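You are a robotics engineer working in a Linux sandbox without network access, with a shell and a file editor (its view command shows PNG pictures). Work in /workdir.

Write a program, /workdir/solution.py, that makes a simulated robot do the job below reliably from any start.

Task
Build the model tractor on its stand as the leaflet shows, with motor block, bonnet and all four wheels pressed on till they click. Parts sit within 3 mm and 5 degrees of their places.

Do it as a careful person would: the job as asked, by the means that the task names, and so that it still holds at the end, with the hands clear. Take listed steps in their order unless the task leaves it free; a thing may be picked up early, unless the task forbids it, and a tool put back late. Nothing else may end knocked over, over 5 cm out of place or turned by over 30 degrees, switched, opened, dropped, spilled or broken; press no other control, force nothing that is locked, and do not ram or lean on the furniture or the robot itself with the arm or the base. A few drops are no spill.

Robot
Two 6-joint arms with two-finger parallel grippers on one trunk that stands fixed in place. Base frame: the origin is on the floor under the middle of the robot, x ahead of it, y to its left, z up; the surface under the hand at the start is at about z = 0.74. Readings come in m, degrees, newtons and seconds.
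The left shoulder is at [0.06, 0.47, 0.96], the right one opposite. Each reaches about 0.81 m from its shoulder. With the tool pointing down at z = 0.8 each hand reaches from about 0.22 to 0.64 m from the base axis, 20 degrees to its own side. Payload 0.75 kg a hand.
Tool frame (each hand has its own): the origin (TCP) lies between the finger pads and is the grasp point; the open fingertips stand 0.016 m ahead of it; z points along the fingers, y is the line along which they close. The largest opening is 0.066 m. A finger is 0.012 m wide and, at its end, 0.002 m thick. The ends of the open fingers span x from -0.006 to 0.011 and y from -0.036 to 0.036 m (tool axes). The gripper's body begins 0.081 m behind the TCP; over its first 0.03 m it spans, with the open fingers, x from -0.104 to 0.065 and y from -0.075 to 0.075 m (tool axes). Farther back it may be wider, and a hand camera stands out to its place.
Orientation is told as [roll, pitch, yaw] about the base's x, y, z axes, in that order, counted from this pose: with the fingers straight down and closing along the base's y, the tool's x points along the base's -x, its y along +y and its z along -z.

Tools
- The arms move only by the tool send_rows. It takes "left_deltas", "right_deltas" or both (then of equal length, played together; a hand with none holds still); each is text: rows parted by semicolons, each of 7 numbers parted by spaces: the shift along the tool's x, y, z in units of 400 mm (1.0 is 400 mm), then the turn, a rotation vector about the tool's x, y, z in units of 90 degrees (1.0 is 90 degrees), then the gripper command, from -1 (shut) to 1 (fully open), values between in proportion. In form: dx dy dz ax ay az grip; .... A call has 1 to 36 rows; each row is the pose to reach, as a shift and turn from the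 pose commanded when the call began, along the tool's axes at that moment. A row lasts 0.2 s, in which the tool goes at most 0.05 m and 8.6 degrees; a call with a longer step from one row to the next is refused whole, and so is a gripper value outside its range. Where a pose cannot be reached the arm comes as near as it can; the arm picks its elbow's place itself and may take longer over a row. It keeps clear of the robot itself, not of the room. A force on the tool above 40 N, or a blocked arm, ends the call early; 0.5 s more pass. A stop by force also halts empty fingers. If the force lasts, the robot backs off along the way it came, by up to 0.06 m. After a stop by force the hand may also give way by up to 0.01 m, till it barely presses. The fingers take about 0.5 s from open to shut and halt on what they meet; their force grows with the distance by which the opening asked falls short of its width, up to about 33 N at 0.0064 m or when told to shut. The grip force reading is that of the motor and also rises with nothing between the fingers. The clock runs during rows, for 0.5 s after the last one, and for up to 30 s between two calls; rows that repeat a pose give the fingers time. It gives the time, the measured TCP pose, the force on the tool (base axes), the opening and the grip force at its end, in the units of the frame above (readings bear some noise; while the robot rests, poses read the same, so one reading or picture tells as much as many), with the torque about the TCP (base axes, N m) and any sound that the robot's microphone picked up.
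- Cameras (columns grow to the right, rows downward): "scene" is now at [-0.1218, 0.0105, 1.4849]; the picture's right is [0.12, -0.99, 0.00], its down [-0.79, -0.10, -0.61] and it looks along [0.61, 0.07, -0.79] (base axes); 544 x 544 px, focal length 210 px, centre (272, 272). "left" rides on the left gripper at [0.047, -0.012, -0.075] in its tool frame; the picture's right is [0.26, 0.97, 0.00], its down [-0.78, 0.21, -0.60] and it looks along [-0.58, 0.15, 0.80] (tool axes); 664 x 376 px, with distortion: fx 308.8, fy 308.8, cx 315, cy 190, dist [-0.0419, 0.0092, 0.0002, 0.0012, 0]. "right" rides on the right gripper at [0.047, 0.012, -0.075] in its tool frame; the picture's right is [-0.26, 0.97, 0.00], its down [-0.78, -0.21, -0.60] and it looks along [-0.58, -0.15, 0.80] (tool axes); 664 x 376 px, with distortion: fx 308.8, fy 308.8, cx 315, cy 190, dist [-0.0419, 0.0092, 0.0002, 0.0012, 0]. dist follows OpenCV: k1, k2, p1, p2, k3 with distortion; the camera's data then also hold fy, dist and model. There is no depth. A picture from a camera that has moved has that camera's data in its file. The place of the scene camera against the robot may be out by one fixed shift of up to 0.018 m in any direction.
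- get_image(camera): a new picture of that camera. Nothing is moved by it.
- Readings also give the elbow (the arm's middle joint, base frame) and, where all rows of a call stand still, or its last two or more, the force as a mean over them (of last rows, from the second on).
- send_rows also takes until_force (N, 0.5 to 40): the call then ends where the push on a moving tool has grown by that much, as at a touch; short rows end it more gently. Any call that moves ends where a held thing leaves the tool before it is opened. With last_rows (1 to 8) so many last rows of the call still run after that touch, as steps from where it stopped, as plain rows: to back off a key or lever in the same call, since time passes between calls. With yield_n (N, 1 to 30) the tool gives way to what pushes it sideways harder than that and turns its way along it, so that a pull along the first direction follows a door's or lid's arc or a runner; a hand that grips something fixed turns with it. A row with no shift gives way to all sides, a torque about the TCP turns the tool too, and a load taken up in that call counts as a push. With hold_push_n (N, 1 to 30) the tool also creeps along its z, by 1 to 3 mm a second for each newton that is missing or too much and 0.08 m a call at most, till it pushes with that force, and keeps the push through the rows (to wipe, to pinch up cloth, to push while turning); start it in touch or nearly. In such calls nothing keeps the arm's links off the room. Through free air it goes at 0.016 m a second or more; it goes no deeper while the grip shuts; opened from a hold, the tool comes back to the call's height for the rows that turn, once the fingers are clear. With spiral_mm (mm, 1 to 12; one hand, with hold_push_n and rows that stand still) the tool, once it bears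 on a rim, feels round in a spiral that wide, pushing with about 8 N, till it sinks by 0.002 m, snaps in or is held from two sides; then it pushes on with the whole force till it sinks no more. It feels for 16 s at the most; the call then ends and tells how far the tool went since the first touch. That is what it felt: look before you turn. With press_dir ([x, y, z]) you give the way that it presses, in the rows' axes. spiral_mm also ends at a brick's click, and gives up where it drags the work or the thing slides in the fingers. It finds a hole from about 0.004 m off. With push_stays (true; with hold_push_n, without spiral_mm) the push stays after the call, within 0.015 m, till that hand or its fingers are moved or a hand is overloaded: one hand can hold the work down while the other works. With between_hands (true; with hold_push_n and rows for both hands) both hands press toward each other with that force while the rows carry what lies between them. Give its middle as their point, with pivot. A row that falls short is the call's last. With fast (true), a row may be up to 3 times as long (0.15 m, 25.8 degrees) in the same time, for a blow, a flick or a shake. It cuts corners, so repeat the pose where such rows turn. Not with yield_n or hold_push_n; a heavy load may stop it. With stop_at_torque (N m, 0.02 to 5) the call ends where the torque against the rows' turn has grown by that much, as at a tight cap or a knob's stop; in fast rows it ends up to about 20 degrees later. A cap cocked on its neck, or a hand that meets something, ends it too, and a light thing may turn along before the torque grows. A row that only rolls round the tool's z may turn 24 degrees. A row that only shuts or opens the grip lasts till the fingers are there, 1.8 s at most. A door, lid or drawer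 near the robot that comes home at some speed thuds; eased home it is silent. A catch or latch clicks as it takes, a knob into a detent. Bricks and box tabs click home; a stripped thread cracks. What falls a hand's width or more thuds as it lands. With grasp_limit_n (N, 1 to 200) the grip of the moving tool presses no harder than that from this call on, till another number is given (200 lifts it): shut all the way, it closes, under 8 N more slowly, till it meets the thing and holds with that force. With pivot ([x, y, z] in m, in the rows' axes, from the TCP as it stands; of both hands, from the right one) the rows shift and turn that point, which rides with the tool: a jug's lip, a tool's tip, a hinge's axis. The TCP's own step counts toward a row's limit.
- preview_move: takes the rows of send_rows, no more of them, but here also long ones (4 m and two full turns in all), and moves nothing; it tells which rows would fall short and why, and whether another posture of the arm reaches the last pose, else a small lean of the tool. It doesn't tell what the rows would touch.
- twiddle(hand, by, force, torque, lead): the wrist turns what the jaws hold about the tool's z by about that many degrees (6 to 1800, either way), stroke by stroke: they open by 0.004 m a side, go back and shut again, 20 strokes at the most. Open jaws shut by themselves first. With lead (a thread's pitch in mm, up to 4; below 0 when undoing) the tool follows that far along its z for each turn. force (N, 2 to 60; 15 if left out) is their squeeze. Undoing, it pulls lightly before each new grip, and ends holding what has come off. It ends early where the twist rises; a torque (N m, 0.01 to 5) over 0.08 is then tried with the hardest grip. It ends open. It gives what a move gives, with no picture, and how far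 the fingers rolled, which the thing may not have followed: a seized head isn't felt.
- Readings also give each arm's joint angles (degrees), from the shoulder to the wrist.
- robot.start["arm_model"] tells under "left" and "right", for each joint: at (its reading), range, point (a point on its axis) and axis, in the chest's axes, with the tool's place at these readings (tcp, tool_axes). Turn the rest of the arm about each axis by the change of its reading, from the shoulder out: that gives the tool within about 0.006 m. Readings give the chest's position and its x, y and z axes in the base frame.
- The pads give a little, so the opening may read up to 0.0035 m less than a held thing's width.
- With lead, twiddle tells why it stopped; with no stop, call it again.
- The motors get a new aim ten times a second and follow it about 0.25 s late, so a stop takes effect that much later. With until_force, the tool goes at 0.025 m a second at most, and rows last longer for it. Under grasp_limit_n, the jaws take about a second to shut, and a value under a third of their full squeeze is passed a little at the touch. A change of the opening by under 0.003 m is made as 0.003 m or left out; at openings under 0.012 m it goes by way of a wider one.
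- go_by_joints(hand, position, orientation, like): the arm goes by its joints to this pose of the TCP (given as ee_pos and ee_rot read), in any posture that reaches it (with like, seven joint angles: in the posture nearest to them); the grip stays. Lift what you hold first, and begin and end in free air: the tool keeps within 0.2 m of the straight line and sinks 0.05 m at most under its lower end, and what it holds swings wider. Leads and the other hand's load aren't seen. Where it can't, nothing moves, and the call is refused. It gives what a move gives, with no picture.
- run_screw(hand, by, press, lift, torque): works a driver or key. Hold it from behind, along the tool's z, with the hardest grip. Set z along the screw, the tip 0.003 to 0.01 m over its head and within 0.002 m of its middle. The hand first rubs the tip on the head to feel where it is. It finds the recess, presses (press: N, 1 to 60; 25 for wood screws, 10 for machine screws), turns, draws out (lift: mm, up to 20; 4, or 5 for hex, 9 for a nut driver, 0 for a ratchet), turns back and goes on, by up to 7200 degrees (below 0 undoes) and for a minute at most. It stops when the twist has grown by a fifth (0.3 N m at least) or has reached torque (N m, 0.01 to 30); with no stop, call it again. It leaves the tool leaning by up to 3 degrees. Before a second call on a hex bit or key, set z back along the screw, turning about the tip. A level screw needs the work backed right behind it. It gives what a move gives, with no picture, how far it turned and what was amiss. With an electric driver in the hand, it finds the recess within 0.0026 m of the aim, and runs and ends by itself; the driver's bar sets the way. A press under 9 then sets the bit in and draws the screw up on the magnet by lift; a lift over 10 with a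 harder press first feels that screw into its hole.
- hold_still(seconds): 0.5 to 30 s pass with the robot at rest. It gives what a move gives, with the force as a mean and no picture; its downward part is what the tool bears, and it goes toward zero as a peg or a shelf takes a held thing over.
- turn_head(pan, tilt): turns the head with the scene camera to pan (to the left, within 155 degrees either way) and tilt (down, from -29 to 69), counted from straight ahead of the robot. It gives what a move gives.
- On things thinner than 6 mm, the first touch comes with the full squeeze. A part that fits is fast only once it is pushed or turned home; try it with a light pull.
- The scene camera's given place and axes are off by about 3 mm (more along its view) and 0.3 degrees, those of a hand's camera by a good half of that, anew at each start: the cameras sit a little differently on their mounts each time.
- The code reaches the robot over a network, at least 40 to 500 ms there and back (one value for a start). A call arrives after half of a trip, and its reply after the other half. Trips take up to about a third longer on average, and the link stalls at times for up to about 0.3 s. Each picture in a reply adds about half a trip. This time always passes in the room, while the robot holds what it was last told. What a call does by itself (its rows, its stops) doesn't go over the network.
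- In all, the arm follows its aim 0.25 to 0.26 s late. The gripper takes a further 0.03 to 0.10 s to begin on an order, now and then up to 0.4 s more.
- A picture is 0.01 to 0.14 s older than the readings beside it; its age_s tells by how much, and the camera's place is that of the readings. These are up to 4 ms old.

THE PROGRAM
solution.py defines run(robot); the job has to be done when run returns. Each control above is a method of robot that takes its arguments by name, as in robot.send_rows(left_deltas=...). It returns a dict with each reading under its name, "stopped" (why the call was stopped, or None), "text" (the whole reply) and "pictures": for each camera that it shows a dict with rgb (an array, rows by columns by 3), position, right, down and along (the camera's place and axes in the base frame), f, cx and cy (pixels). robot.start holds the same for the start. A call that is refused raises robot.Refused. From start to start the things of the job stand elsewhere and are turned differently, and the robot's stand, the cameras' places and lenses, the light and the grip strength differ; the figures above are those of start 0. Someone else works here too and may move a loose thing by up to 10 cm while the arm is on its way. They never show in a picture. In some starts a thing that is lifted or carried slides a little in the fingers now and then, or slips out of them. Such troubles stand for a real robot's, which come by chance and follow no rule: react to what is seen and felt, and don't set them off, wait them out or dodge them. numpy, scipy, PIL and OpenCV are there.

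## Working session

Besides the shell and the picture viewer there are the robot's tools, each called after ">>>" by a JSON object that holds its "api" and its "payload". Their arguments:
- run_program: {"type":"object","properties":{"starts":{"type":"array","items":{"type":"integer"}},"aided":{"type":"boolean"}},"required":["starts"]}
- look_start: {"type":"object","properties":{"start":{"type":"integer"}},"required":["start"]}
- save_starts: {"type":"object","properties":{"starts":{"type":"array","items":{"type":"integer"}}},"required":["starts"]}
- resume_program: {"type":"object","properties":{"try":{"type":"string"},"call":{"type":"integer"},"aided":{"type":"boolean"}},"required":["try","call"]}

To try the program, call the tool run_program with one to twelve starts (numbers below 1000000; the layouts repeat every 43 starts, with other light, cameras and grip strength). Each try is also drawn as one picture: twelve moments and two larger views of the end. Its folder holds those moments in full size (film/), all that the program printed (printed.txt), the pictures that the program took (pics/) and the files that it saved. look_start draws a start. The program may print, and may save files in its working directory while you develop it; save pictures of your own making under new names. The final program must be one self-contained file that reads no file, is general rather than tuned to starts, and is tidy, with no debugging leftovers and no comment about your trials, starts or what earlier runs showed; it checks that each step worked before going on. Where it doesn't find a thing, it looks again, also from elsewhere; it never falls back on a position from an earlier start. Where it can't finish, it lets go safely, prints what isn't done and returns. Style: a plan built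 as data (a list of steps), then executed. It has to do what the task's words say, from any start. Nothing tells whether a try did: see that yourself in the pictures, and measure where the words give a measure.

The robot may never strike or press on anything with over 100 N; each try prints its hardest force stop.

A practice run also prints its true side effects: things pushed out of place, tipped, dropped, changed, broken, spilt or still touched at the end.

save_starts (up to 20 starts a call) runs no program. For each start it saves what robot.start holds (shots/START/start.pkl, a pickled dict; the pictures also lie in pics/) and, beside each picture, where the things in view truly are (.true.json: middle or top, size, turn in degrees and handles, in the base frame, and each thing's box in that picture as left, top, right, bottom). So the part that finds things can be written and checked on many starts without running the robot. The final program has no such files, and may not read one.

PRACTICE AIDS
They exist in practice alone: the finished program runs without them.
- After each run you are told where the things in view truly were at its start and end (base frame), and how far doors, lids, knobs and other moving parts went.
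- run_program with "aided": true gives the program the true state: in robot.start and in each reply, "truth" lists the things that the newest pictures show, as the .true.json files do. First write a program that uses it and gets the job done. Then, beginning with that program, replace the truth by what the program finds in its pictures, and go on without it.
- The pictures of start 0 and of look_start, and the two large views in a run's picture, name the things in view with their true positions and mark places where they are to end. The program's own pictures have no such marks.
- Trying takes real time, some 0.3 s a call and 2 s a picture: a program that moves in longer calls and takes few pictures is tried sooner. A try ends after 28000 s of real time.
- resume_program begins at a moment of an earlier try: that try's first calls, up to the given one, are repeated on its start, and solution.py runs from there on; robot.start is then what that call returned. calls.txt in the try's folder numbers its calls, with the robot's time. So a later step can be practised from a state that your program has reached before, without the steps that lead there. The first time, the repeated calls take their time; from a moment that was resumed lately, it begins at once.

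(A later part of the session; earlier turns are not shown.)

>>> {"api": "run_program", "payload": {"starts": [2000,2001,2002,2003,2004,2005,2006,2007,2008,2009], "aided": false}}

```text
start 2000: the program ran to its end; ended at 2235 s after 969 calls; force stops 0; side effects: none; picture: runs/026_start2000/film.png
truly, at the start (base frame, m): tractor chassis on its stand middle [0.425, -0.04, 0.784], turned -90.0 degrees; radiator grille middle [0.347, 0.191, 0.764], turned 5.0 degrees; dash and fuel tank middle [0.406, 0.134, 0.771], turned -86.0 degrees; steering wheel middle [0.482, -0.15, 0.757], turned 134.0 degrees; exhaust stack middle [0.606, -0.145, 0.764], turned 68.0 degrees; air cleaner middle [0.491, -0.195, 0.76], turned 177.0 degrees; brown tractor seat middle [0.428, 0.252, 0.766], turned 46.0 degrees; roll bar middle [0.353, -0.182, 0.789], turned -90.0 degrees; front ballast middle [0.393, 0.183, 0.758], turned 87.0 degrees; mudguard middle [0.326, 0.148, 0.766], turned -89.0 degrees; mudguard middle [0.312, -0.288, 0.766], turned -150.0 degrees; grey motor block middle [0.609, 0.187, 0.763], turned 4.0 degrees; teal bonnet middle [0.609, -0.262, 0.758], turned 24.0 degrees; rear tractor wheel middle [0.461, 0.327, 0.791], turned 2.0 degrees; front tractor wheel middle [0.356, 0.316, 0.773], turned 3.0 degrees; rear tractor wheel middle [0.463, -0.361, 0.791], turned 3.0 degrees
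truly, at the end (base frame, m): tractor chassis on its stand middle [0.363, -0.006, 0.784], turned -88.0 degrees; dash and fuel tank middle [0.384, -0.005, 0.842], turned -87.0 degrees; steering wheel middle [0.393, -0.004, 0.863], turned 66.0 degrees; exhaust stack middle [0.312, -0.013, 0.874], turned -135.0 degrees; air cleaner middle [0.346, -0.001, 0.861], turned -76.0 degrees; brown tractor seat middle [0.424, -0.003, 0.837], turned -86.0 degrees; roll bar middle [0.448, -0.002, 0.86], turned 93.0 degrees; front ballast middle [0.276, -0.009, 0.805], turned 94.0 degrees; mudguard middle [0.424, -0.036, 0.837], turned -87.0 degrees; mudguard middle [0.422, 0.03, 0.837], turned 92.0 degrees; grey motor block middle [0.34, -0.007, 0.825], turned -87.0 degrees; teal bonnet middle [0.331, -0.007, 0.847], turned -87.0 degrees; rear tractor wheel middle [0.421, 0.045, 0.806], turned 2.0 degrees; front tractor wheel middle [0.303, 0.035, 0.788], turned 2.0 degrees; rear tractor wheel middle [0.425, -0.051, 0.806], turned -178.0 degrees; front tractor wheel middle [0.307, -0.051, 0.788], turned 2.0 degrees
truly, parts that move: left front tractor axle turns from 0 (shut) to 360 (open) degrees: -0 at the start, -5 to -0 on the way, -5 at the end; right front tractor axle turns from 0 (shut) to 360 (open) degrees: -0 at the start, -0.1 to -0 on the way, -0.1 at the end; left rear tractor axle turns from 0 (shut) to 360 (open) degrees: 0 at the start, -4.4 to 0 on the way, -4.4 at the end; right rear tractor axle turns from 0 (shut) to 360 (open) degrees: -0.3 at the start, -0.3 to -0.3 on the way, -0.3 at the end
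fit the grille: the grille is no longer where it was
fit the bonnet: the bonnet slipped out of the fingers
fit the bonnet: the bonnet could not be brought into a usable grip
fit the left mudguard: the mudguard slipped out of the fingers
The tractor is built.

start 2001: the program ran to its end; ended at 2401 s after 934 calls; force stops 0; side effects: none; picture: runs/026_start2001/film.png
truly, at the start (base frame, m): tractor chassis on its stand middle [0.468, -0.015, 0.784], turned -90.0 degrees; radiator grille middle [0.416, 0.129, 0.764], turned -154.0 degrees; dash and fuel tank middle [0.496, 0.236, 0.771], turned 134.0 degrees; steering wheel middle [0.456, -0.274, 0.757], turned -144.0 degrees; exhaust stack middle [0.634, -0.216, 0.764], turned -77.0 degrees; air cleaner middle [0.527, -0.283, 0.76], turned -41.0 degrees; brown tractor seat middle [0.329, 0.178, 0.766], turned 157.0 degrees; roll bar middle [0.353, -0.182, 0.789], turned -90.0 degrees; front ballast middle [0.348, 0.258, 0.758], turned 12.0 degrees; mudguard middle [0.497, 0.137, 0.766], turned -158.0 degrees; mudguard middle [0.308, -0.291, 0.766], turned 176.0 degrees; grey motor block middle [0.627, 0.235, 0.754], turned -95.0 degrees; teal bonnet middle [0.672, -0.277, 0.751], turned 75.0 degrees; rear tractor wheel middle [0.451, 0.316, 0.791], turned 8.0 degrees; front tractor wheel middle [0.347, 0.303, 0.773], turned 7.0 degrees; rear tractor wheel middle [0.463, -0.361, 0.791], turned 4.0 degrees
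truly, at the end (base frame, m): tractor chassis on its stand middle [0.363, -0.01, 0.784], turned -86.0 degrees; radiator grille middle [0.299, -0.014, 0.821], turned -86.0 degrees; dash and fuel tank middle [0.383, -0.008, 0.842], turned -86.0 degrees; steering wheel middle [0.456, -0.274, 0.757], turned -144.0 degrees; exhaust stack middle [0.634, -0.216, 0.764], turned -77.0 degrees; air cleaner middle [0.527, -0.283, 0.76], turned -41.0 degrees; brown tractor seat middle [0.431, 0.013, 0.837], turned -63.0 degrees; roll bar middle [0.353, -0.182, 0.789], turned -90.0 degrees; front ballast middle [0.276, -0.016, 0.805], turned -85.0 degrees; mudguard middle [0.425, -0.038, 0.837], turned -86.0 degrees; mudguard middle [0.503, -0.187, 0.76], turned -111.0 degrees; grey motor block middle [0.34, -0.011, 0.825], turned -86.0 degrees; teal bonnet middle [0.331, -0.012, 0.847], turned -86.0 degrees; rear tractor wheel middle [0.419, 0.046, 0.806], turned 5.0 degrees; front tractor wheel middle [0.302, 0.03, 0.788], turned -176.0 degrees; rear tractor wheel middle [0.426, -0.054, 0.806], turned -176.0 degrees
fit the right mudguard: the mudguard does not go on
fit the right mudguard: the seat is not to be seen
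fit the right mudguard: the seat is not to be seen
fit the right mudguard: the seat is not to be seen
fit the right mudguard: the seat is not to be seen
fit the right mudguard: the seat is not to be seen
fit the right mudguard: the seat is not to be seen
Not done: fit the right mudguard, fit the roll bar, fit the steering wheel, fit the air cleaner, fit the exhaust, check the whole tractor

start 2002: the program ran to its end; ended at 6109 s after 2227 calls; force stops 1, the hardest at 40 N; side effects: none; picture: runs/026_start2002/film.png
truly, at the start (base frame, m): tractor chassis on its stand middle [0.352, 0.047, 0.784], turned 105.0 degrees; radiator grille middle [0.467, 0.192, 0.764], turned 67.0 degrees; dash and fuel tank middle [0.431, 0.319, 0.771], turned 17.0 degrees; steering wheel middle [0.441, -0.238, 0.757], turned 1.0 degrees; exhaust stack middle [0.528, -0.174, 0.773], turned -40.0 degrees; air cleaner middle [0.439, -0.196, 0.76], turned 159.0 degrees; brown tractor seat middle [0.395, 0.164, 0.766], turned -15.0 degrees; roll bar middle [0.344, -0.119, 0.789], turned -97.0 degrees; front ballast middle [0.433, 0.431, 0.755], turned 43.0 degrees; mudguard middle [0.303, 0.301, 0.766], turned 90.0 degrees; mudguard middle [0.293, -0.207, 0.766], turned -172.0 degrees; grey motor block middle [0.578, 0.331, 0.757], turned 0.0 degrees; teal bonnet middle [0.515, -0.224, 0.76], turned -97.0 degrees; rear tractor wheel middle [0.413, 0.381, 0.791], turned 5.0 degrees; front tractor wheel middle [0.308, 0.377, 0.773], turned 3.0 degrees; rear tractor wheel middle [0.43, -0.31, 0.791], turned -4.0 degrees
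truly, at the end (base frame, m): tractor chassis on its stand middle [0.353, 0.053, 0.784], turned 115.0 degrees; radiator grille middle [0.411, 0.08, 0.821], turned 115.0 degrees; dash and fuel tank middle [0.334, 0.045, 0.842], turned 114.0 degrees; steering wheel middle [0.325, 0.041, 0.863], turned 145.0 degrees; exhaust stack middle [0.607, -0.129, 0.746], turned 178.0 degrees; air cleaner middle [0.371, 0.056, 0.861], turned 42.0 degrees; brown tractor seat middle [0.297, 0.028, 0.837], turned 115.0 degrees; roll bar middle [0.276, 0.018, 0.86], turned 116.0 degrees; front ballast middle [0.432, 0.09, 0.805], turned 114.0 degrees; mudguard middle [0.285, 0.058, 0.837], turned 115.0 degrees; mudguard middle [0.312, -0.002, 0.837], turned -66.0 degrees; grey motor block middle [0.374, 0.063, 0.825], turned 114.0 degrees; teal bonnet middle [0.383, 0.067, 0.847], turned 114.0 degrees; rear tractor wheel middle [0.278, 0.072, 0.806], turned -155.0 degrees; front tractor wheel middle [0.388, 0.117, 0.788], turned 25.0 degrees; rear tractor wheel middle [0.319, -0.016, 0.806], turned 25.0 degrees
truly, parts that move: right rear tractor axle turns from 0 (shut) to 360 (open) degrees: 0 at the start, -23.6 to 0.4 on the way, -19.8 at the end; left rear tractor axle turns from 0 (shut) to 360 (open) degrees: 0 at the start, -0.2 to 21.9 on the way, 19.9 at the end; left front tractor axle turns from 0 (shut) to 360 (open) degrees: -0 at the start, -55.5 to -0 on the way, -55.5 at the end; right front tractor axle turns from 0 (shut) to 360 (open) degrees: 0.2 at the start, -10.8 to 117.4 on the way, 115.7 at the end
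fit the motor block: the fingers did not get round the motor block
fit the bonnet: the bonnet slipped out of the fingers
fit the bonnet: the fingers did not get round the bonnet
fit the bonnet: the fingers did not get round the bonnet
fit the bonnet: the fingers did not get round the bonnet
fit the left front wheel: the front wheel does not go on
fit the left front wheel: the front wheel does not go on
fit the left front wheel: the front wheel does not go on
fit the left front wheel: the front wheel does not go on
fit the left front wheel: the front wheel does not go on
fit the left front wheel: the front wheel does not go on
fit the left mudguard: the mudguard slipped out of the fingers
fit the left mudguard: the mudguard slipped out of the fingers
fit the left mudguard: the fingers did not close on the mudguard as they should
fit the exhaust: the hand was held up on its way
fit the exhaust: the exhaust is not to be seen
fit the exhaust: the exhaust is not to be seen
fit the exhaust: there is no way to take the exhaust
fit the exhaust: the fingers did not close on the exhaust as they should
fit the exhaust: the exhaust is not to be seen
fit the exhaust: the fingers did not close on the exhaust as they should
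Not done: fit the exhaust, check the whole tractor

start 2003: the program ran to its end; ended at 1960 s after 747 calls; force stops 0; side effects: none; picture: runs/026_start2003/film.png
truly, at the start (base frame, m): tractor chassis on its stand middle [0.392, 0.035, 0.784], turned -91.0 degrees; radiator grille middle [0.319, 0.269, 0.764], turned -66.0 degrees; dash and fuel tank middle [0.502, 0.169, 0.771], turned 8.0 degrees; steering wheel middle [0.503, -0.169, 0.757], turned 151.0 degrees; exhaust stack middle [0.633, -0.121, 0.764], turned -180.0 degrees; air cleaner middle [0.476, -0.213, 0.76], turned 73.0 degrees; brown tractor seat middle [0.4, 0.206, 0.766], turned -75.0 degrees; roll bar middle [0.353, -0.132, 0.789], turned -90.0 degrees; front ballast middle [0.49, 0.255, 0.758], turned 15.0 degrees; mudguard middle [0.315, 0.427, 0.757], turned -109.0 degrees; mudguard middle [0.492, -0.383, 0.751], turned -97.0 degrees; grey motor block middle [0.57, 0.303, 0.763], turned 61.0 degrees; teal bonnet middle [0.556, -0.24, 0.76], turned -112.0 degrees; rear tractor wheel middle [0.459, 0.381, 0.791], turned 3.0 degrees; front tractor wheel middle [0.354, 0.373, 0.773], turned 3.0 degrees; rear tractor wheel middle [0.463, -0.311, 0.791], turned 5.0 degrees
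truly, at the end (base frame, m): tractor chassis on its stand middle [0.357, -0.015, 0.784], turned -89.0 degrees; dash and fuel tank middle [0.377, -0.014, 0.842], turned -89.0 degrees; steering wheel middle [0.387, -0.014, 0.863], turned 88.0 degrees; exhaust stack middle [0.306, -0.021, 0.874], turned -122.0 degrees; air cleaner middle [0.339, -0.01, 0.861], turned -13.0 degrees; brown tractor seat middle [0.417, -0.013, 0.837], turned -91.0 degrees; roll bar middle [0.441, -0.012, 0.86], turned 92.0 degrees; front ballast middle [0.27, -0.017, 0.805], turned 92.0 degrees; mudguard middle [0.416, 0.02, 0.837], turned 92.0 degrees; mudguard middle [0.417, -0.046, 0.837], turned -89.0 degrees; grey motor block middle [0.334, -0.015, 0.825], turned -89.0 degrees; teal bonnet middle [0.324, -0.015, 0.847], turned -89.0 degrees; rear tractor wheel middle [0.415, 0.035, 0.806], turned -179.0 degrees; front tractor wheel middle [0.298, 0.027, 0.788], turned 1.0 degrees; rear tractor wheel middle [0.418, -0.061, 0.806], turned 179.0 degrees; front tractor wheel middle [0.3, -0.059, 0.788], turned -179.0 degrees
truly, parts that move: right rear tractor axle turns from 0 (shut) to 360 (open) degrees: 0 at the start, -5.6 to 1.1 on the way, -5.6 at the end; right front tractor axle turns from 0 (shut) to 360 (open) degrees: -0 at the start, -0 to -0 on the way, -0 at the end; left rear tractor axle turns from 0 (shut) to 360 (open) degrees: -0 at the start, -1.1 to -0 on the way, -1.1 at the end; left front tractor axle turns from 0 (shut) to 360 (open) degrees: -0 at the start, -0 to -0 on the way, -0 at the end
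fit the right mudguard: the mudguard slipped out of the fingers
The tractor is built.

start 2004: the program ran to its end; ended at 1923 s after 740 calls; force stops 0; side effects: none; picture: runs/026_start2004/film.png
truly, at the start (base frame, m): tractor chassis on its stand middle [0.387, -0.009, 0.784], turned 1.0 degrees; radiator grille middle [0.408, 0.273, 0.764], turned -128.0 degrees; dash and fuel tank middle [0.267, 0.19, 0.771], turned 78.0 degrees; steering wheel middle [0.454, -0.164, 0.757], turned -161.0 degrees; exhaust stack middle [0.569, -0.128, 0.764], turned 139.0 degrees; air cleaner middle [0.423, -0.304, 0.76], turned 84.0 degrees; brown tractor seat middle [0.392, 0.383, 0.762], turned 148.0 degrees; roll bar middle [0.303, -0.182, 0.789], turned -90.0 degrees; front ballast middle [0.411, 0.196, 0.758], turned 3.0 degrees; mudguard middle [0.337, 0.242, 0.766], turned 89.0 degrees; mudguard middle [0.343, -0.181, 0.766], turned -164.0 degrees; grey motor block middle [0.567, 0.216, 0.755], turned 6.0 degrees; teal bonnet middle [0.495, -0.296, 0.76], turned -176.0 degrees; rear tractor wheel middle [0.413, 0.331, 0.791], turned 3.0 degrees; front tractor wheel middle [0.308, 0.327, 0.773], turned 2.0 degrees; rear tractor wheel middle [0.413, -0.361, 0.791], turned 4.0 degrees
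truly, at the end (base frame, m): tractor chassis on its stand middle [0.387, -0.008, 0.784], turned 0.0 degrees; radiator grille middle [0.388, -0.072, 0.821], turned 1.0 degrees; dash and fuel tank middle [0.387, 0.012, 0.842], turned 0.0 degrees; steering wheel middle [0.387, 0.022, 0.863], turned -86.0 degrees; exhaust stack middle [0.393, -0.059, 0.874], turned -129.0 degrees; air cleaner middle [0.382, -0.025, 0.861], turned 40.0 degrees; brown tractor seat middle [0.387, 0.053, 0.837], turned 0.0 degrees; roll bar middle [0.386, 0.077, 0.86], turned -179.0 degrees; front ballast middle [0.388, -0.095, 0.805], turned -180.0 degrees; mudguard middle [0.42, 0.053, 0.837], turned 2.0 degrees; mudguard middle [0.354, 0.052, 0.837], turned -180.0 degrees; grey motor block middle [0.388, -0.031, 0.825], turned 0.0 degrees; teal bonnet middle [0.387, -0.04, 0.847], turned 0.0 degrees; rear tractor wheel middle [0.435, 0.052, 0.806], turned 90.0 degrees; front tractor wheel middle [0.344, -0.066, 0.788], turned -90.0 degrees; rear tractor wheel middle [0.339, 0.052, 0.806], turned 90.0 degrees
The tractor is built.

start 2005: the program ran to its end; ended at 2454 s after 1005 calls; force stops 0; side effects: none; picture: runs/026_start2005/film.png
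truly, at the start (base frame, m): tractor chassis on its stand middle [0.418, 0.035, 0.784], turned -90.0 degrees; radiator grille middle [0.337, 0.169, 0.764], turned 5.0 degrees; dash and fuel tank middle [0.384, 0.245, 0.771], turned 19.0 degrees; steering wheel middle [0.453, -0.114, 0.757], turned -2.0 degrees; exhaust stack middle [0.537, -0.188, 0.773], turned -56.0 degrees; air cleaner middle [0.462, -0.239, 0.76], turned 133.0 degrees; brown tractor seat middle [0.428, 0.121, 0.756], turned 77.0 degrees; roll bar middle [0.334, -0.123, 0.789], turned -100.0 degrees; front ballast middle [0.331, 0.221, 0.758], turned -149.0 degrees; mudguard middle [0.41, 0.323, 0.766], turned -121.0 degrees; mudguard middle [0.372, -0.241, 0.766], turned -81.0 degrees; grey motor block middle [0.557, 0.353, 0.761], turned 0.0 degrees; teal bonnet middle [0.559, -0.316, 0.758], turned 16.0 degrees; rear tractor wheel middle [0.413, 0.381, 0.791], turned 2.0 degrees; front tractor wheel middle [0.308, 0.377, 0.773], turned 1.0 degrees; rear tractor wheel middle [0.413, -0.317, 0.791], turned -4.0 degrees
truly, at the end (base frame, m): tractor chassis on its stand middle [0.348, 0.0, 0.784], turned -86.0 degrees; radiator grille middle [0.284, -0.005, 0.821], turned -86.0 degrees; dash and fuel tank middle [0.368, 0.001, 0.842], turned -86.0 degrees; steering wheel middle [0.378, 0.002, 0.863], turned -112.0 degrees; exhaust stack middle [0.297, -0.009, 0.874], turned 157.0 degrees; air cleaner middle [0.33, 0.003, 0.861], turned -86.0 degrees; brown tractor seat middle [0.409, 0.004, 0.837], turned -87.0 degrees; roll bar middle [0.432, 0.005, 0.86], turned 94.0 degrees; front ballast middle [0.261, -0.006, 0.805], turned -86.0 degrees; mudguard middle [0.406, 0.036, 0.837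], turned 94.0 degrees; mudguard middle [0.409, -0.029, 0.837], turned -86.0 degrees; grey motor block middle [0.325, -0.002, 0.825], turned -86.0 degrees; teal bonnet middle [0.315, -0.002, 0.847], turned -86.0 degrees; rear tractor wheel middle [0.404, 0.052, 0.806], turned -177.0 degrees; front tractor wheel middle [0.287, 0.039, 0.788], turned 4.0 degrees; rear tractor wheel middle [0.411, -0.045, 0.806], turned -177.0 degrees
truly, parts that move: right front tractor axle turns from 0 (shut) to 360 (open) degrees: -0 at the start, -0 to 4.5 on the way, 4.5 at the end; right rear tractor axle turns from 0 (shut) to 360 (open) degrees: 0 at the start, -5.2 to 4.1 on the way, -0.3 at the end; left front tractor axle turns from 0 (shut) to 360 (open) degrees: -0 at the start, -10.8 to 0.9 on the way, 0.9 at the end; left rear tractor axle turns from 0 (shut) to 360 (open) degrees: -0 at the start, -2 to -0 on the way, -2 at the end
fit the bonnet: the bonnet could not be brought into a usable grip
fit the left mudguard: the mudguard slipped out of the fingers
The tractor is built.

start 2006: the program ran to its end; ended at 1721 s after 745 calls; force stops 0; side effects: none; picture: runs/026_start2006/film.png
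truly, at the start (base frame, m): tractor chassis on its stand middle [0.418, 0.035, 0.784], turned -90.0 degrees; radiator grille middle [0.49, 0.187, 0.764], turned -61.0 degrees; dash and fuel tank middle [0.377, 0.217, 0.771], turned 153.0 degrees; steering wheel middle [0.405, -0.113, 0.757], turned -27.0 degrees; exhaust stack middle [0.537, -0.177, 0.773], turned 138.0 degrees; air cleaner middle [0.447, -0.276, 0.76], turned 71.0 degrees; brown tractor seat middle [0.399, 0.3, 0.766], turned -169.0 degrees; roll bar middle [0.304, -0.135, 0.789], turned -91.0 degrees; front ballast middle [0.416, 0.159, 0.758], turned 161.0 degrees; mudguard middle [0.291, 0.269, 0.766], turned -131.0 degrees; mudguard middle [0.333, -0.234, 0.766], turned 164.0 degrees; grey motor block middle [0.539, 0.295, 0.763], turned -12.0 degrees; teal bonnet middle [0.526, -0.225, 0.76], turned -93.0 degrees; rear tractor wheel middle [0.423, 0.362, 0.791], turned 5.0 degrees; front tractor wheel middle [0.319, 0.35, 0.773], turned 5.0 degrees; rear tractor wheel middle [0.413, -0.315, 0.791], turned 4.0 degrees
truly, at the end (base frame, m): tractor chassis on its stand middle [0.358, -0.003, 0.784], turned -88.0 degrees; radiator grille middle [0.295, -0.005, 0.821], turned -88.0 degrees; dash and fuel tank middle [0.379, -0.002, 0.842], turned -89.0 degrees; steering wheel middle [0.389, -0.002, 0.863], turned -172.0 degrees; exhaust stack middle [0.307, -0.009, 0.874], turned -147.0 degrees; air cleaner middle [0.341, 0.001, 0.861], turned -118.0 degrees; brown tractor seat middle [0.42, -0.001, 0.837], turned -88.0 degrees; roll bar middle [0.443, 0.0, 0.86], turned 91.0 degrees; front ballast middle [0.272, -0.006, 0.805], turned -88.0 degrees; mudguard middle [0.418, 0.032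, 0.837], turned 91.0 degrees; mudguard middle [0.419, -0.034, 0.837], turned -89.0 degrees; grey motor block middle [0.336, -0.004, 0.825], turned -88.0 degrees; teal bonnet middle [0.326, -0.004, 0.847], turned -89.0 degrees; rear tractor wheel middle [0.417, 0.047, 0.806], turned -179.0 degrees; front tractor wheel middle [0.299, 0.039, 0.788], turned 2.0 degrees; rear tractor wheel middle [0.42, -0.049, 0.806], turned 2.0 degrees
truly, parts that move: right rear tractor axle turns from 0 (shut) to 360 (open) degrees: 0 at the start, 0 to 6.1 on the way, 6.1 at the end; right front tractor axle turns from 0 (shut) to 360 (open) degrees: -0 at the start, -0 to 0.3 on the way, 0.3 at the end; left front tractor axle turns from 0 (shut) to 360 (open) degrees: -0 at the start, -9.1 to -0 on the way, -5.5 at the end; left rear tractor axle turns from 0 (shut) to 360 (open) degrees: 0 at the start, -13.7 to 0 on the way, -13.2 at the end
The tractor is built.

start 2007: the program ran to its end; ended at 1941 s after 763 calls; force stops 0; side effects: none; picture: runs/026_start2007/film.png
truly, at the start (base frame, m): tractor chassis on its stand middle [0.468, 0.035, 0.784], turned -90.0 degrees; radiator grille middle [0.439, 0.171, 0.764], turned -65.0 degrees; dash and fuel tank middle [0.303, 0.233, 0.771], turned 123.0 degrees; steering wheel middle [0.459, -0.193, 0.757], turned 160.0 degrees; exhaust stack middle [0.624, -0.115, 0.764], turned -47.0 degrees; air cleaner middle [0.497, -0.145, 0.76], turned -129.0 degrees; brown tractor seat middle [0.382, 0.413, 0.766], turned -80.0 degrees; roll bar middle [0.353, -0.132, 0.789], turned -90.0 degrees; front ballast middle [0.537, 0.16, 0.758], turned -81.0 degrees; mudguard middle [0.332, 0.325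, 0.766], turned 99.0 degrees; mudguard middle [0.353, -0.231, 0.766], turned -90.0 degrees; grey motor block middle [0.551, 0.364, 0.763], turned 61.0 degrees; teal bonnet middle [0.537, -0.215, 0.76], turned -90.0 degrees; rear tractor wheel middle [0.458, 0.376, 0.791], turned 3.0 degrees; front tractor wheel middle [0.353, 0.371, 0.773], turned 2.0 degrees; rear tractor wheel middle [0.463, -0.311, 0.791], turned 4.0 degrees
truly, at the end (base frame, m): tractor chassis on its stand middle [0.369, 0.002, 0.784], turned -88.0 degrees; radiator grille middle [0.305, 0.001, 0.821], turned -89.0 degrees; dash and fuel tank middle [0.39, 0.003, 0.842], turned -88.0 degrees; steering wheel middle [0.399, 0.004, 0.863], turned 98.0 degrees; exhaust stack middle [0.318, -0.004, 0.874], turned 73.0 degrees; air cleaner middle [0.352, 0.007, 0.861], turned -172.0 degrees; brown tractor seat middle [0.43, 0.004, 0.837], turned -88.0 degrees; roll bar middle [0.454, 0.005, 0.86], turned 92.0 degrees; front ballast middle [0.282, 0.0, 0.805], turned -88.0 degrees; mudguard middle [0.428, 0.037, 0.837], turned 92.0 degrees; mudguard middle [0.43, -0.029, 0.837], turned -89.0 degrees; grey motor block middle [0.346, 0.002, 0.825], turned -88.0 degrees; teal bonnet middle [0.337, 0.002, 0.847], turned -88.0 degrees; rear tractor wheel middle [0.428, 0.052, 0.806], turned 2.0 degrees; front tractor wheel middle [0.31, 0.044, 0.788], turned -178.0 degrees; rear tractor wheel middle [0.43, -0.044, 0.806], turned 2.0 degrees
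truly, parts that move: right front tractor axle turns from 0 (shut) to 360 (open) degrees: -0 at the start, -0 to -0 on the way, -0 at the end; left front tractor axle turns from 0 (shut) to 360 (open) degrees: -0 at the start, -17.8 to -0 on the way, -17.8 at the end; right rear tractor axle turns from 0 (shut) to 360 (open) degrees: 0 at the start, 0 to 2.9 on the way, 2.9 at the end; left rear tractor axle turns from 0 (shut) to 360 (open) degrees: -0 at the start, -0.7 to -0 on the way, -0.5 at the end
The tractor is built.

start 2008: the program ran to its end; ended at 1847 s after 741 calls; force stops 0; side effects: none; picture: runs/026_start2008/film.png
truly, at the start (base frame, m): tractor chassis on its stand middle [0.468, -0.015, 0.784], turned -90.0 degrees; radiator grille middle [0.33, 0.202, 0.764], turned -172.0 degrees; dash and fuel tank middle [0.529, 0.066, 0.755], turned -121.0 degrees; steering wheel middle [0.453, -0.182, 0.757], turned -90.0 degrees; exhaust stack middle [0.614, -0.129, 0.764], turned 19.0 degrees; air cleaner middle [0.487, -0.228, 0.76], turned -29.0 degrees; brown tractor seat middle [0.503, 0.279, 0.766], turned 71.0 degrees; roll bar middle [0.353, -0.182, 0.789], turned -90.0 degrees; front ballast middle [0.42, 0.15, 0.758], turned 3.0 degrees; mudguard middle [0.423, 0.242, 0.766], turned 87.0 degrees; mudguard middle [0.332, -0.258, 0.766], turned -141.0 degrees; grey motor block middle [0.567, 0.27, 0.763], turned 161.0 degrees; teal bonnet middle [0.618, -0.315, 0.757], turned 58.0 degrees; rear tractor wheel middle [0.486, 0.327, 0.791], turned -1.0 degrees; front tractor wheel middle [0.381, 0.331, 0.773], turned -3.0 degrees; rear tractor wheel middle [0.463, -0.361, 0.791], turned 5.0 degrees
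truly, at the end (base frame, m): tractor chassis on its stand middle [0.357, -0.031, 0.784], turned -98.0 degrees; radiator grille middle [0.294, -0.022, 0.821], turned -98.0 degrees; dash and fuel tank middle [0.378, -0.034, 0.842], turned -98.0 degrees; steering wheel middle [0.387, -0.036, 0.863], turned -152.0 degrees; exhaust stack middle [0.306, -0.029, 0.874], turned 143.0 degrees; air cleaner middle [0.341, -0.024, 0.861], turned 179.0 degrees; brown tractor seat middle [0.418, -0.04, 0.837], turned -98.0 degrees; roll bar middle [0.441, -0.043, 0.86], turned 82.0 degrees; front ballast middle [0.271, -0.019, 0.805], turned 82.0 degrees; mudguard middle [0.421, -0.007, 0.837], turned 82.0 degrees; mudguard middle [0.412, -0.073, 0.837], turned -97.0 degrees; grey motor block middle [0.335, -0.028, 0.825], turned -98.0 degrees; teal bonnet middle [0.325, -0.027, 0.847], turned -98.0 degrees; rear tractor wheel middle [0.423, 0.008, 0.806], turned -8.0 degrees; front tractor wheel middle [0.306, 0.019, 0.788], turned -8.0 degrees; rear tractor wheel middle [0.41, -0.088, 0.806], turned -8.0 degrees
truly, parts that move: left front tractor axle turns from 0 (shut) to 360 (open) degrees: -0 at the start, -0 to -0 on the way, -0 at the end; right front tractor axle turns from 0 (shut) to 360 (open) degrees: -0 at the start, -0.5 to -0 on the way, -0.5 at the end; right rear tractor axle turns from 0 (shut) to 360 (open) degrees: 0 at the start, -0.7 to 18.2 on the way, 16.7 at the end; left rear tractor axle turns from 0 (shut) to 360 (open) degrees: -0 at the start, -0 to 44.4 on the way, 44.4 at the end
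The tractor is built.

start 2009: the program ran to its end; ended at 3240 s after 1114 calls; force stops 3, the hardest at 43 N; side effects: none; picture: runs/026_start2009/film.png
truly, at the start (base frame, m): tractor chassis on its stand middle [0.508, 0.029, 0.784], turned 95.0 degrees; radiator grille middle [0.365, 0.178, 0.764], turned 38.0 degrees; dash and fuel tank middle [0.389, 0.237, 0.771], turned 74.0 degrees; steering wheel middle [0.509, -0.144, 0.757], turned 80.0 degrees; exhaust stack middle [0.68, -0.106, 0.764], turned 113.0 degrees; air cleaner middle [0.535, -0.252, 0.76], turned -53.0 degrees; brown tractor seat middle [0.419, 0.167, 0.766], turned -112.0 degrees; roll bar middle [0.404, -0.118, 0.789], turned -93.0 degrees; front ballast middle [0.456, 0.229, 0.758], turned 3.0 degrees; mudguard middle [0.593, 0.17, 0.766], turned -70.0 degrees; mudguard middle [0.458, -0.24, 0.766], turned -45.0 degrees; grey motor block middle [0.643, 0.333, 0.763], turned -6.0 degrees; teal bonnet middle [0.583, -0.21, 0.76], turned -93.0 degrees; rear tractor wheel middle [0.514, 0.373, 0.791], turned 3.0 degrees; front tractor wheel middle [0.409, 0.365, 0.773], turned 3.0 degrees; rear tractor wheel middle [0.505, -0.302, 0.791], turned 1.0 degrees
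truly, at the end (base frame, m): tractor chassis on its stand middle [0.359, 0.023, 0.783], turned 87.0 degrees; radiator grille middle [0.423, 0.02, 0.821], turned 87.0 degrees; dash and fuel tank middle [0.338, 0.024, 0.841], turned 87.0 degrees; steering wheel middle [0.51, -0.146, 0.757], turned 80.0 degrees; exhaust stack middle [0.68, -0.106, 0.764], turned 113.0 degrees; air cleaner middle [0.535, -0.253, 0.76], turned -53.0 degrees; brown tractor seat middle [0.419, 0.167, 0.766], turned -112.0 degrees; roll bar middle [0.405, -0.119, 0.789], turned -93.0 degrees; front ballast middle [0.456, 0.229, 0.758], turned 3.0 degrees; mudguard middle [0.593, 0.17, 0.766], turned -70.0 degrees; mudguard middle [0.458, -0.241, 0.766], turned -45.0 degrees; grey motor block middle [0.382, 0.022, 0.824], turned 87.0 degrees; teal bonnet middle [0.391, 0.021, 0.847], turned 87.0 degrees; rear tractor wheel middle [0.302, 0.076, 0.804], turned -3.0 degrees; front tractor wheel middle [0.409, 0.365, 0.773], turned 2.0 degrees; rear tractor wheel middle [0.51, -0.455, 0.751], turned 124.0 degrees
fit the bonnet: the fingers did not close on the bonnet as they should
fit the bonnet: the fingers did not get round the bonnet
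fit the right rear wheel: the rear wheel does not go on
fit the right rear wheel: the rear wheel could not be brought into a usable grip
fit the right rear wheel: the rear wheel could not be brought into a usable grip
fit the right rear wheel: the rear wheel could not be brought into a usable grip
fit the right rear wheel: the rear wheel could not be brought into a usable grip
fit the right rear wheel: the rear wheel could not be brought into a usable grip
fit the right rear wheel: the rear wheel could not be brought into a usable grip
Not done: fit the right rear wheel, press the rear wheels home, fit the left front wheel, fit the right front wheel, press the front wheels home, fit the ballast, fit the seat, fit the left mudguard, fit the right mudguard, fit the roll bar, fit the steering wheel, fit the air cleaner, fit the exhaust, check the whole tractor
```

```bash
cd /workdir; for r in runs/026_*; do echo $r $(ls $r/pics/*.png | wc -l) $(stat -c %y $r/pics/*.png | sort | sed -n '1p;$p' | cut -c12-19) $(stat -c %y $r/film.png | cut -c12-19); done; ls runs/026_start2001 runs/026_start2001/film; ls runs/026_start2001/pics | tail -3; head -c 600 runs/026_start2001/pics/$(ls runs/026_start2001/pics | grep json | tail -1); head -5 runs/026_start2001/calls.txt
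```

```text
runs/026_start2000 254 00:00:00 00:00:00 00:00:00
runs/026_start2001 285 00:00:00 00:00:00 00:00:00
runs/026_start2002 610 00:00:00 00:00:00 00:00:00
runs/026_start2003 193 00:00:00 00:00:00 00:00:00
runs/026_start2004 189 00:00:00 00:00:00 00:00:00
runs/026_start2005 259 00:00:00 00:00:00 00:00:00
runs/026_start2006 196 00:00:00 00:00:00 00:00:00
runs/026_start2007 194 00:00:00 00:00:00 00:00:00
runs/026_start2008 190 00:00:00 00:00:00 00:00:00
runs/026_start2009 252 00:00:00 00:00:00 00:00:00
runs/026_start2001:
calls.txt
film
film.png
pics
printed.txt
solution.py

runs/026_start2001/film:
00_0s.png
01_59s.png
02_138s.png
03_217s.png
04_353s.png
05_547s.png
06_858s.png
07_1119s.png
08_1382s.png
09_1626s.png
10_2046s.png
11_2401s.png
994_left.png
998_right.json
998_right.png
{"position": [0.2873, -0.0714, 0.9931], "right": [-0.6765, 0.7353, -0.0423], "down": [0.5721, 0.5608, 0.5985], "along": [0.4638, 0.3807, -0.7999], "f": 308.8, "cx": 315.0, "cy": 190.0, "fy": 308.8, "dist": [-0.0419, 0.0092, 0.0002, 0.0012, 0], "model": "radial", "age_s": 0.031}1 0.9 s go_by_joints
2 3.2 s send_rows
3 4.2 s go_by_joints
4 6.5 s send_rows
5 6.7 s get_image
```

View /workdir/runs/026_start2001/film.png

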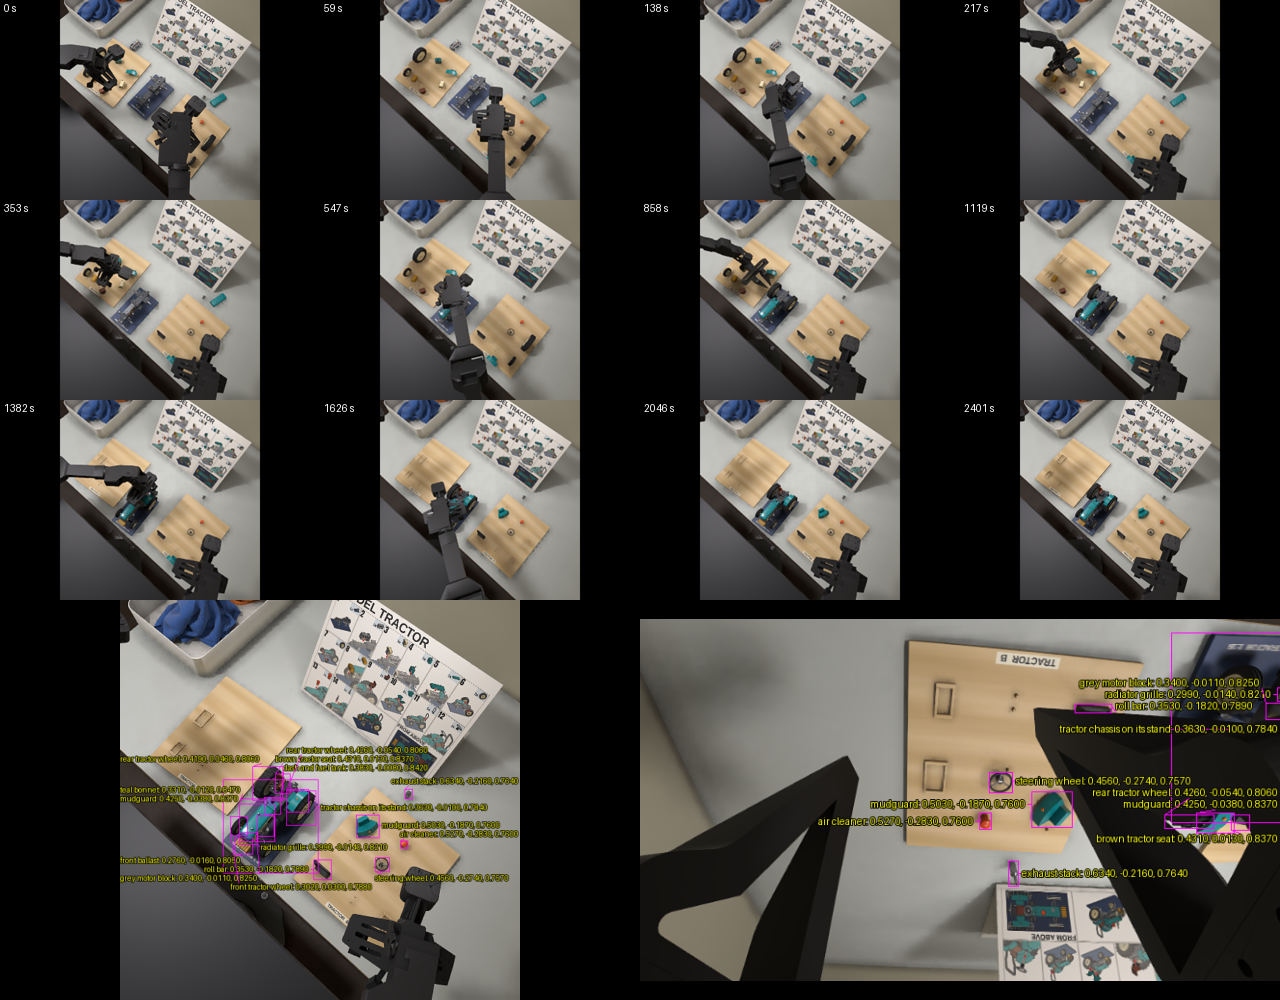

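View /workdir/runs/026_start2009/film.png

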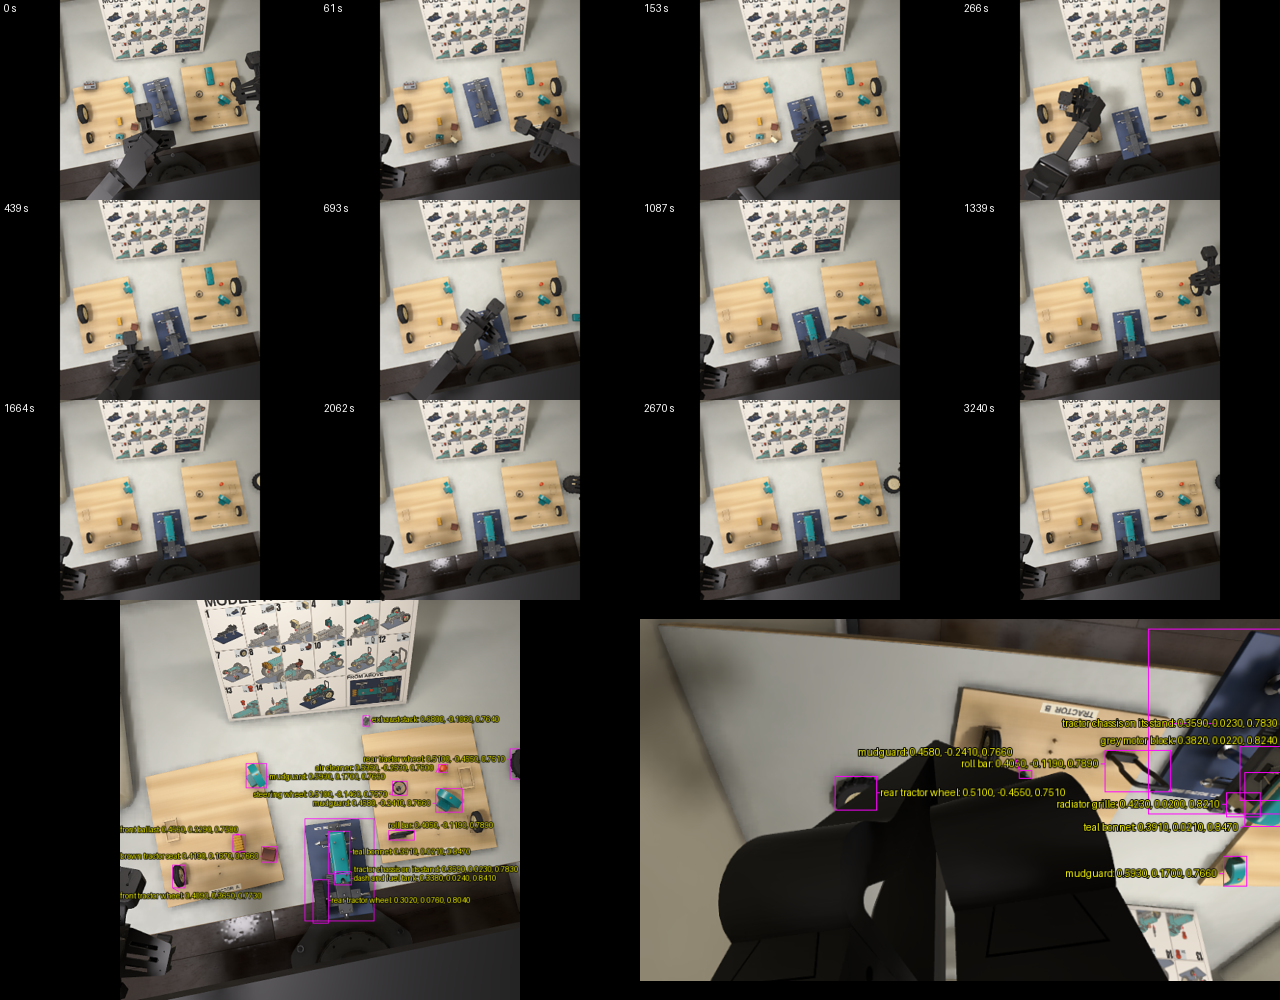

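```bash
cd /workdir; cmp solution.py solution_v12.py && echo same; wc -l solution.py; nproc; uptime
```

```text
same
2892 solution.py
2
 06:26:45 up 22:34,  0 users,  load average: 0.33, 0.26, 0.29
```

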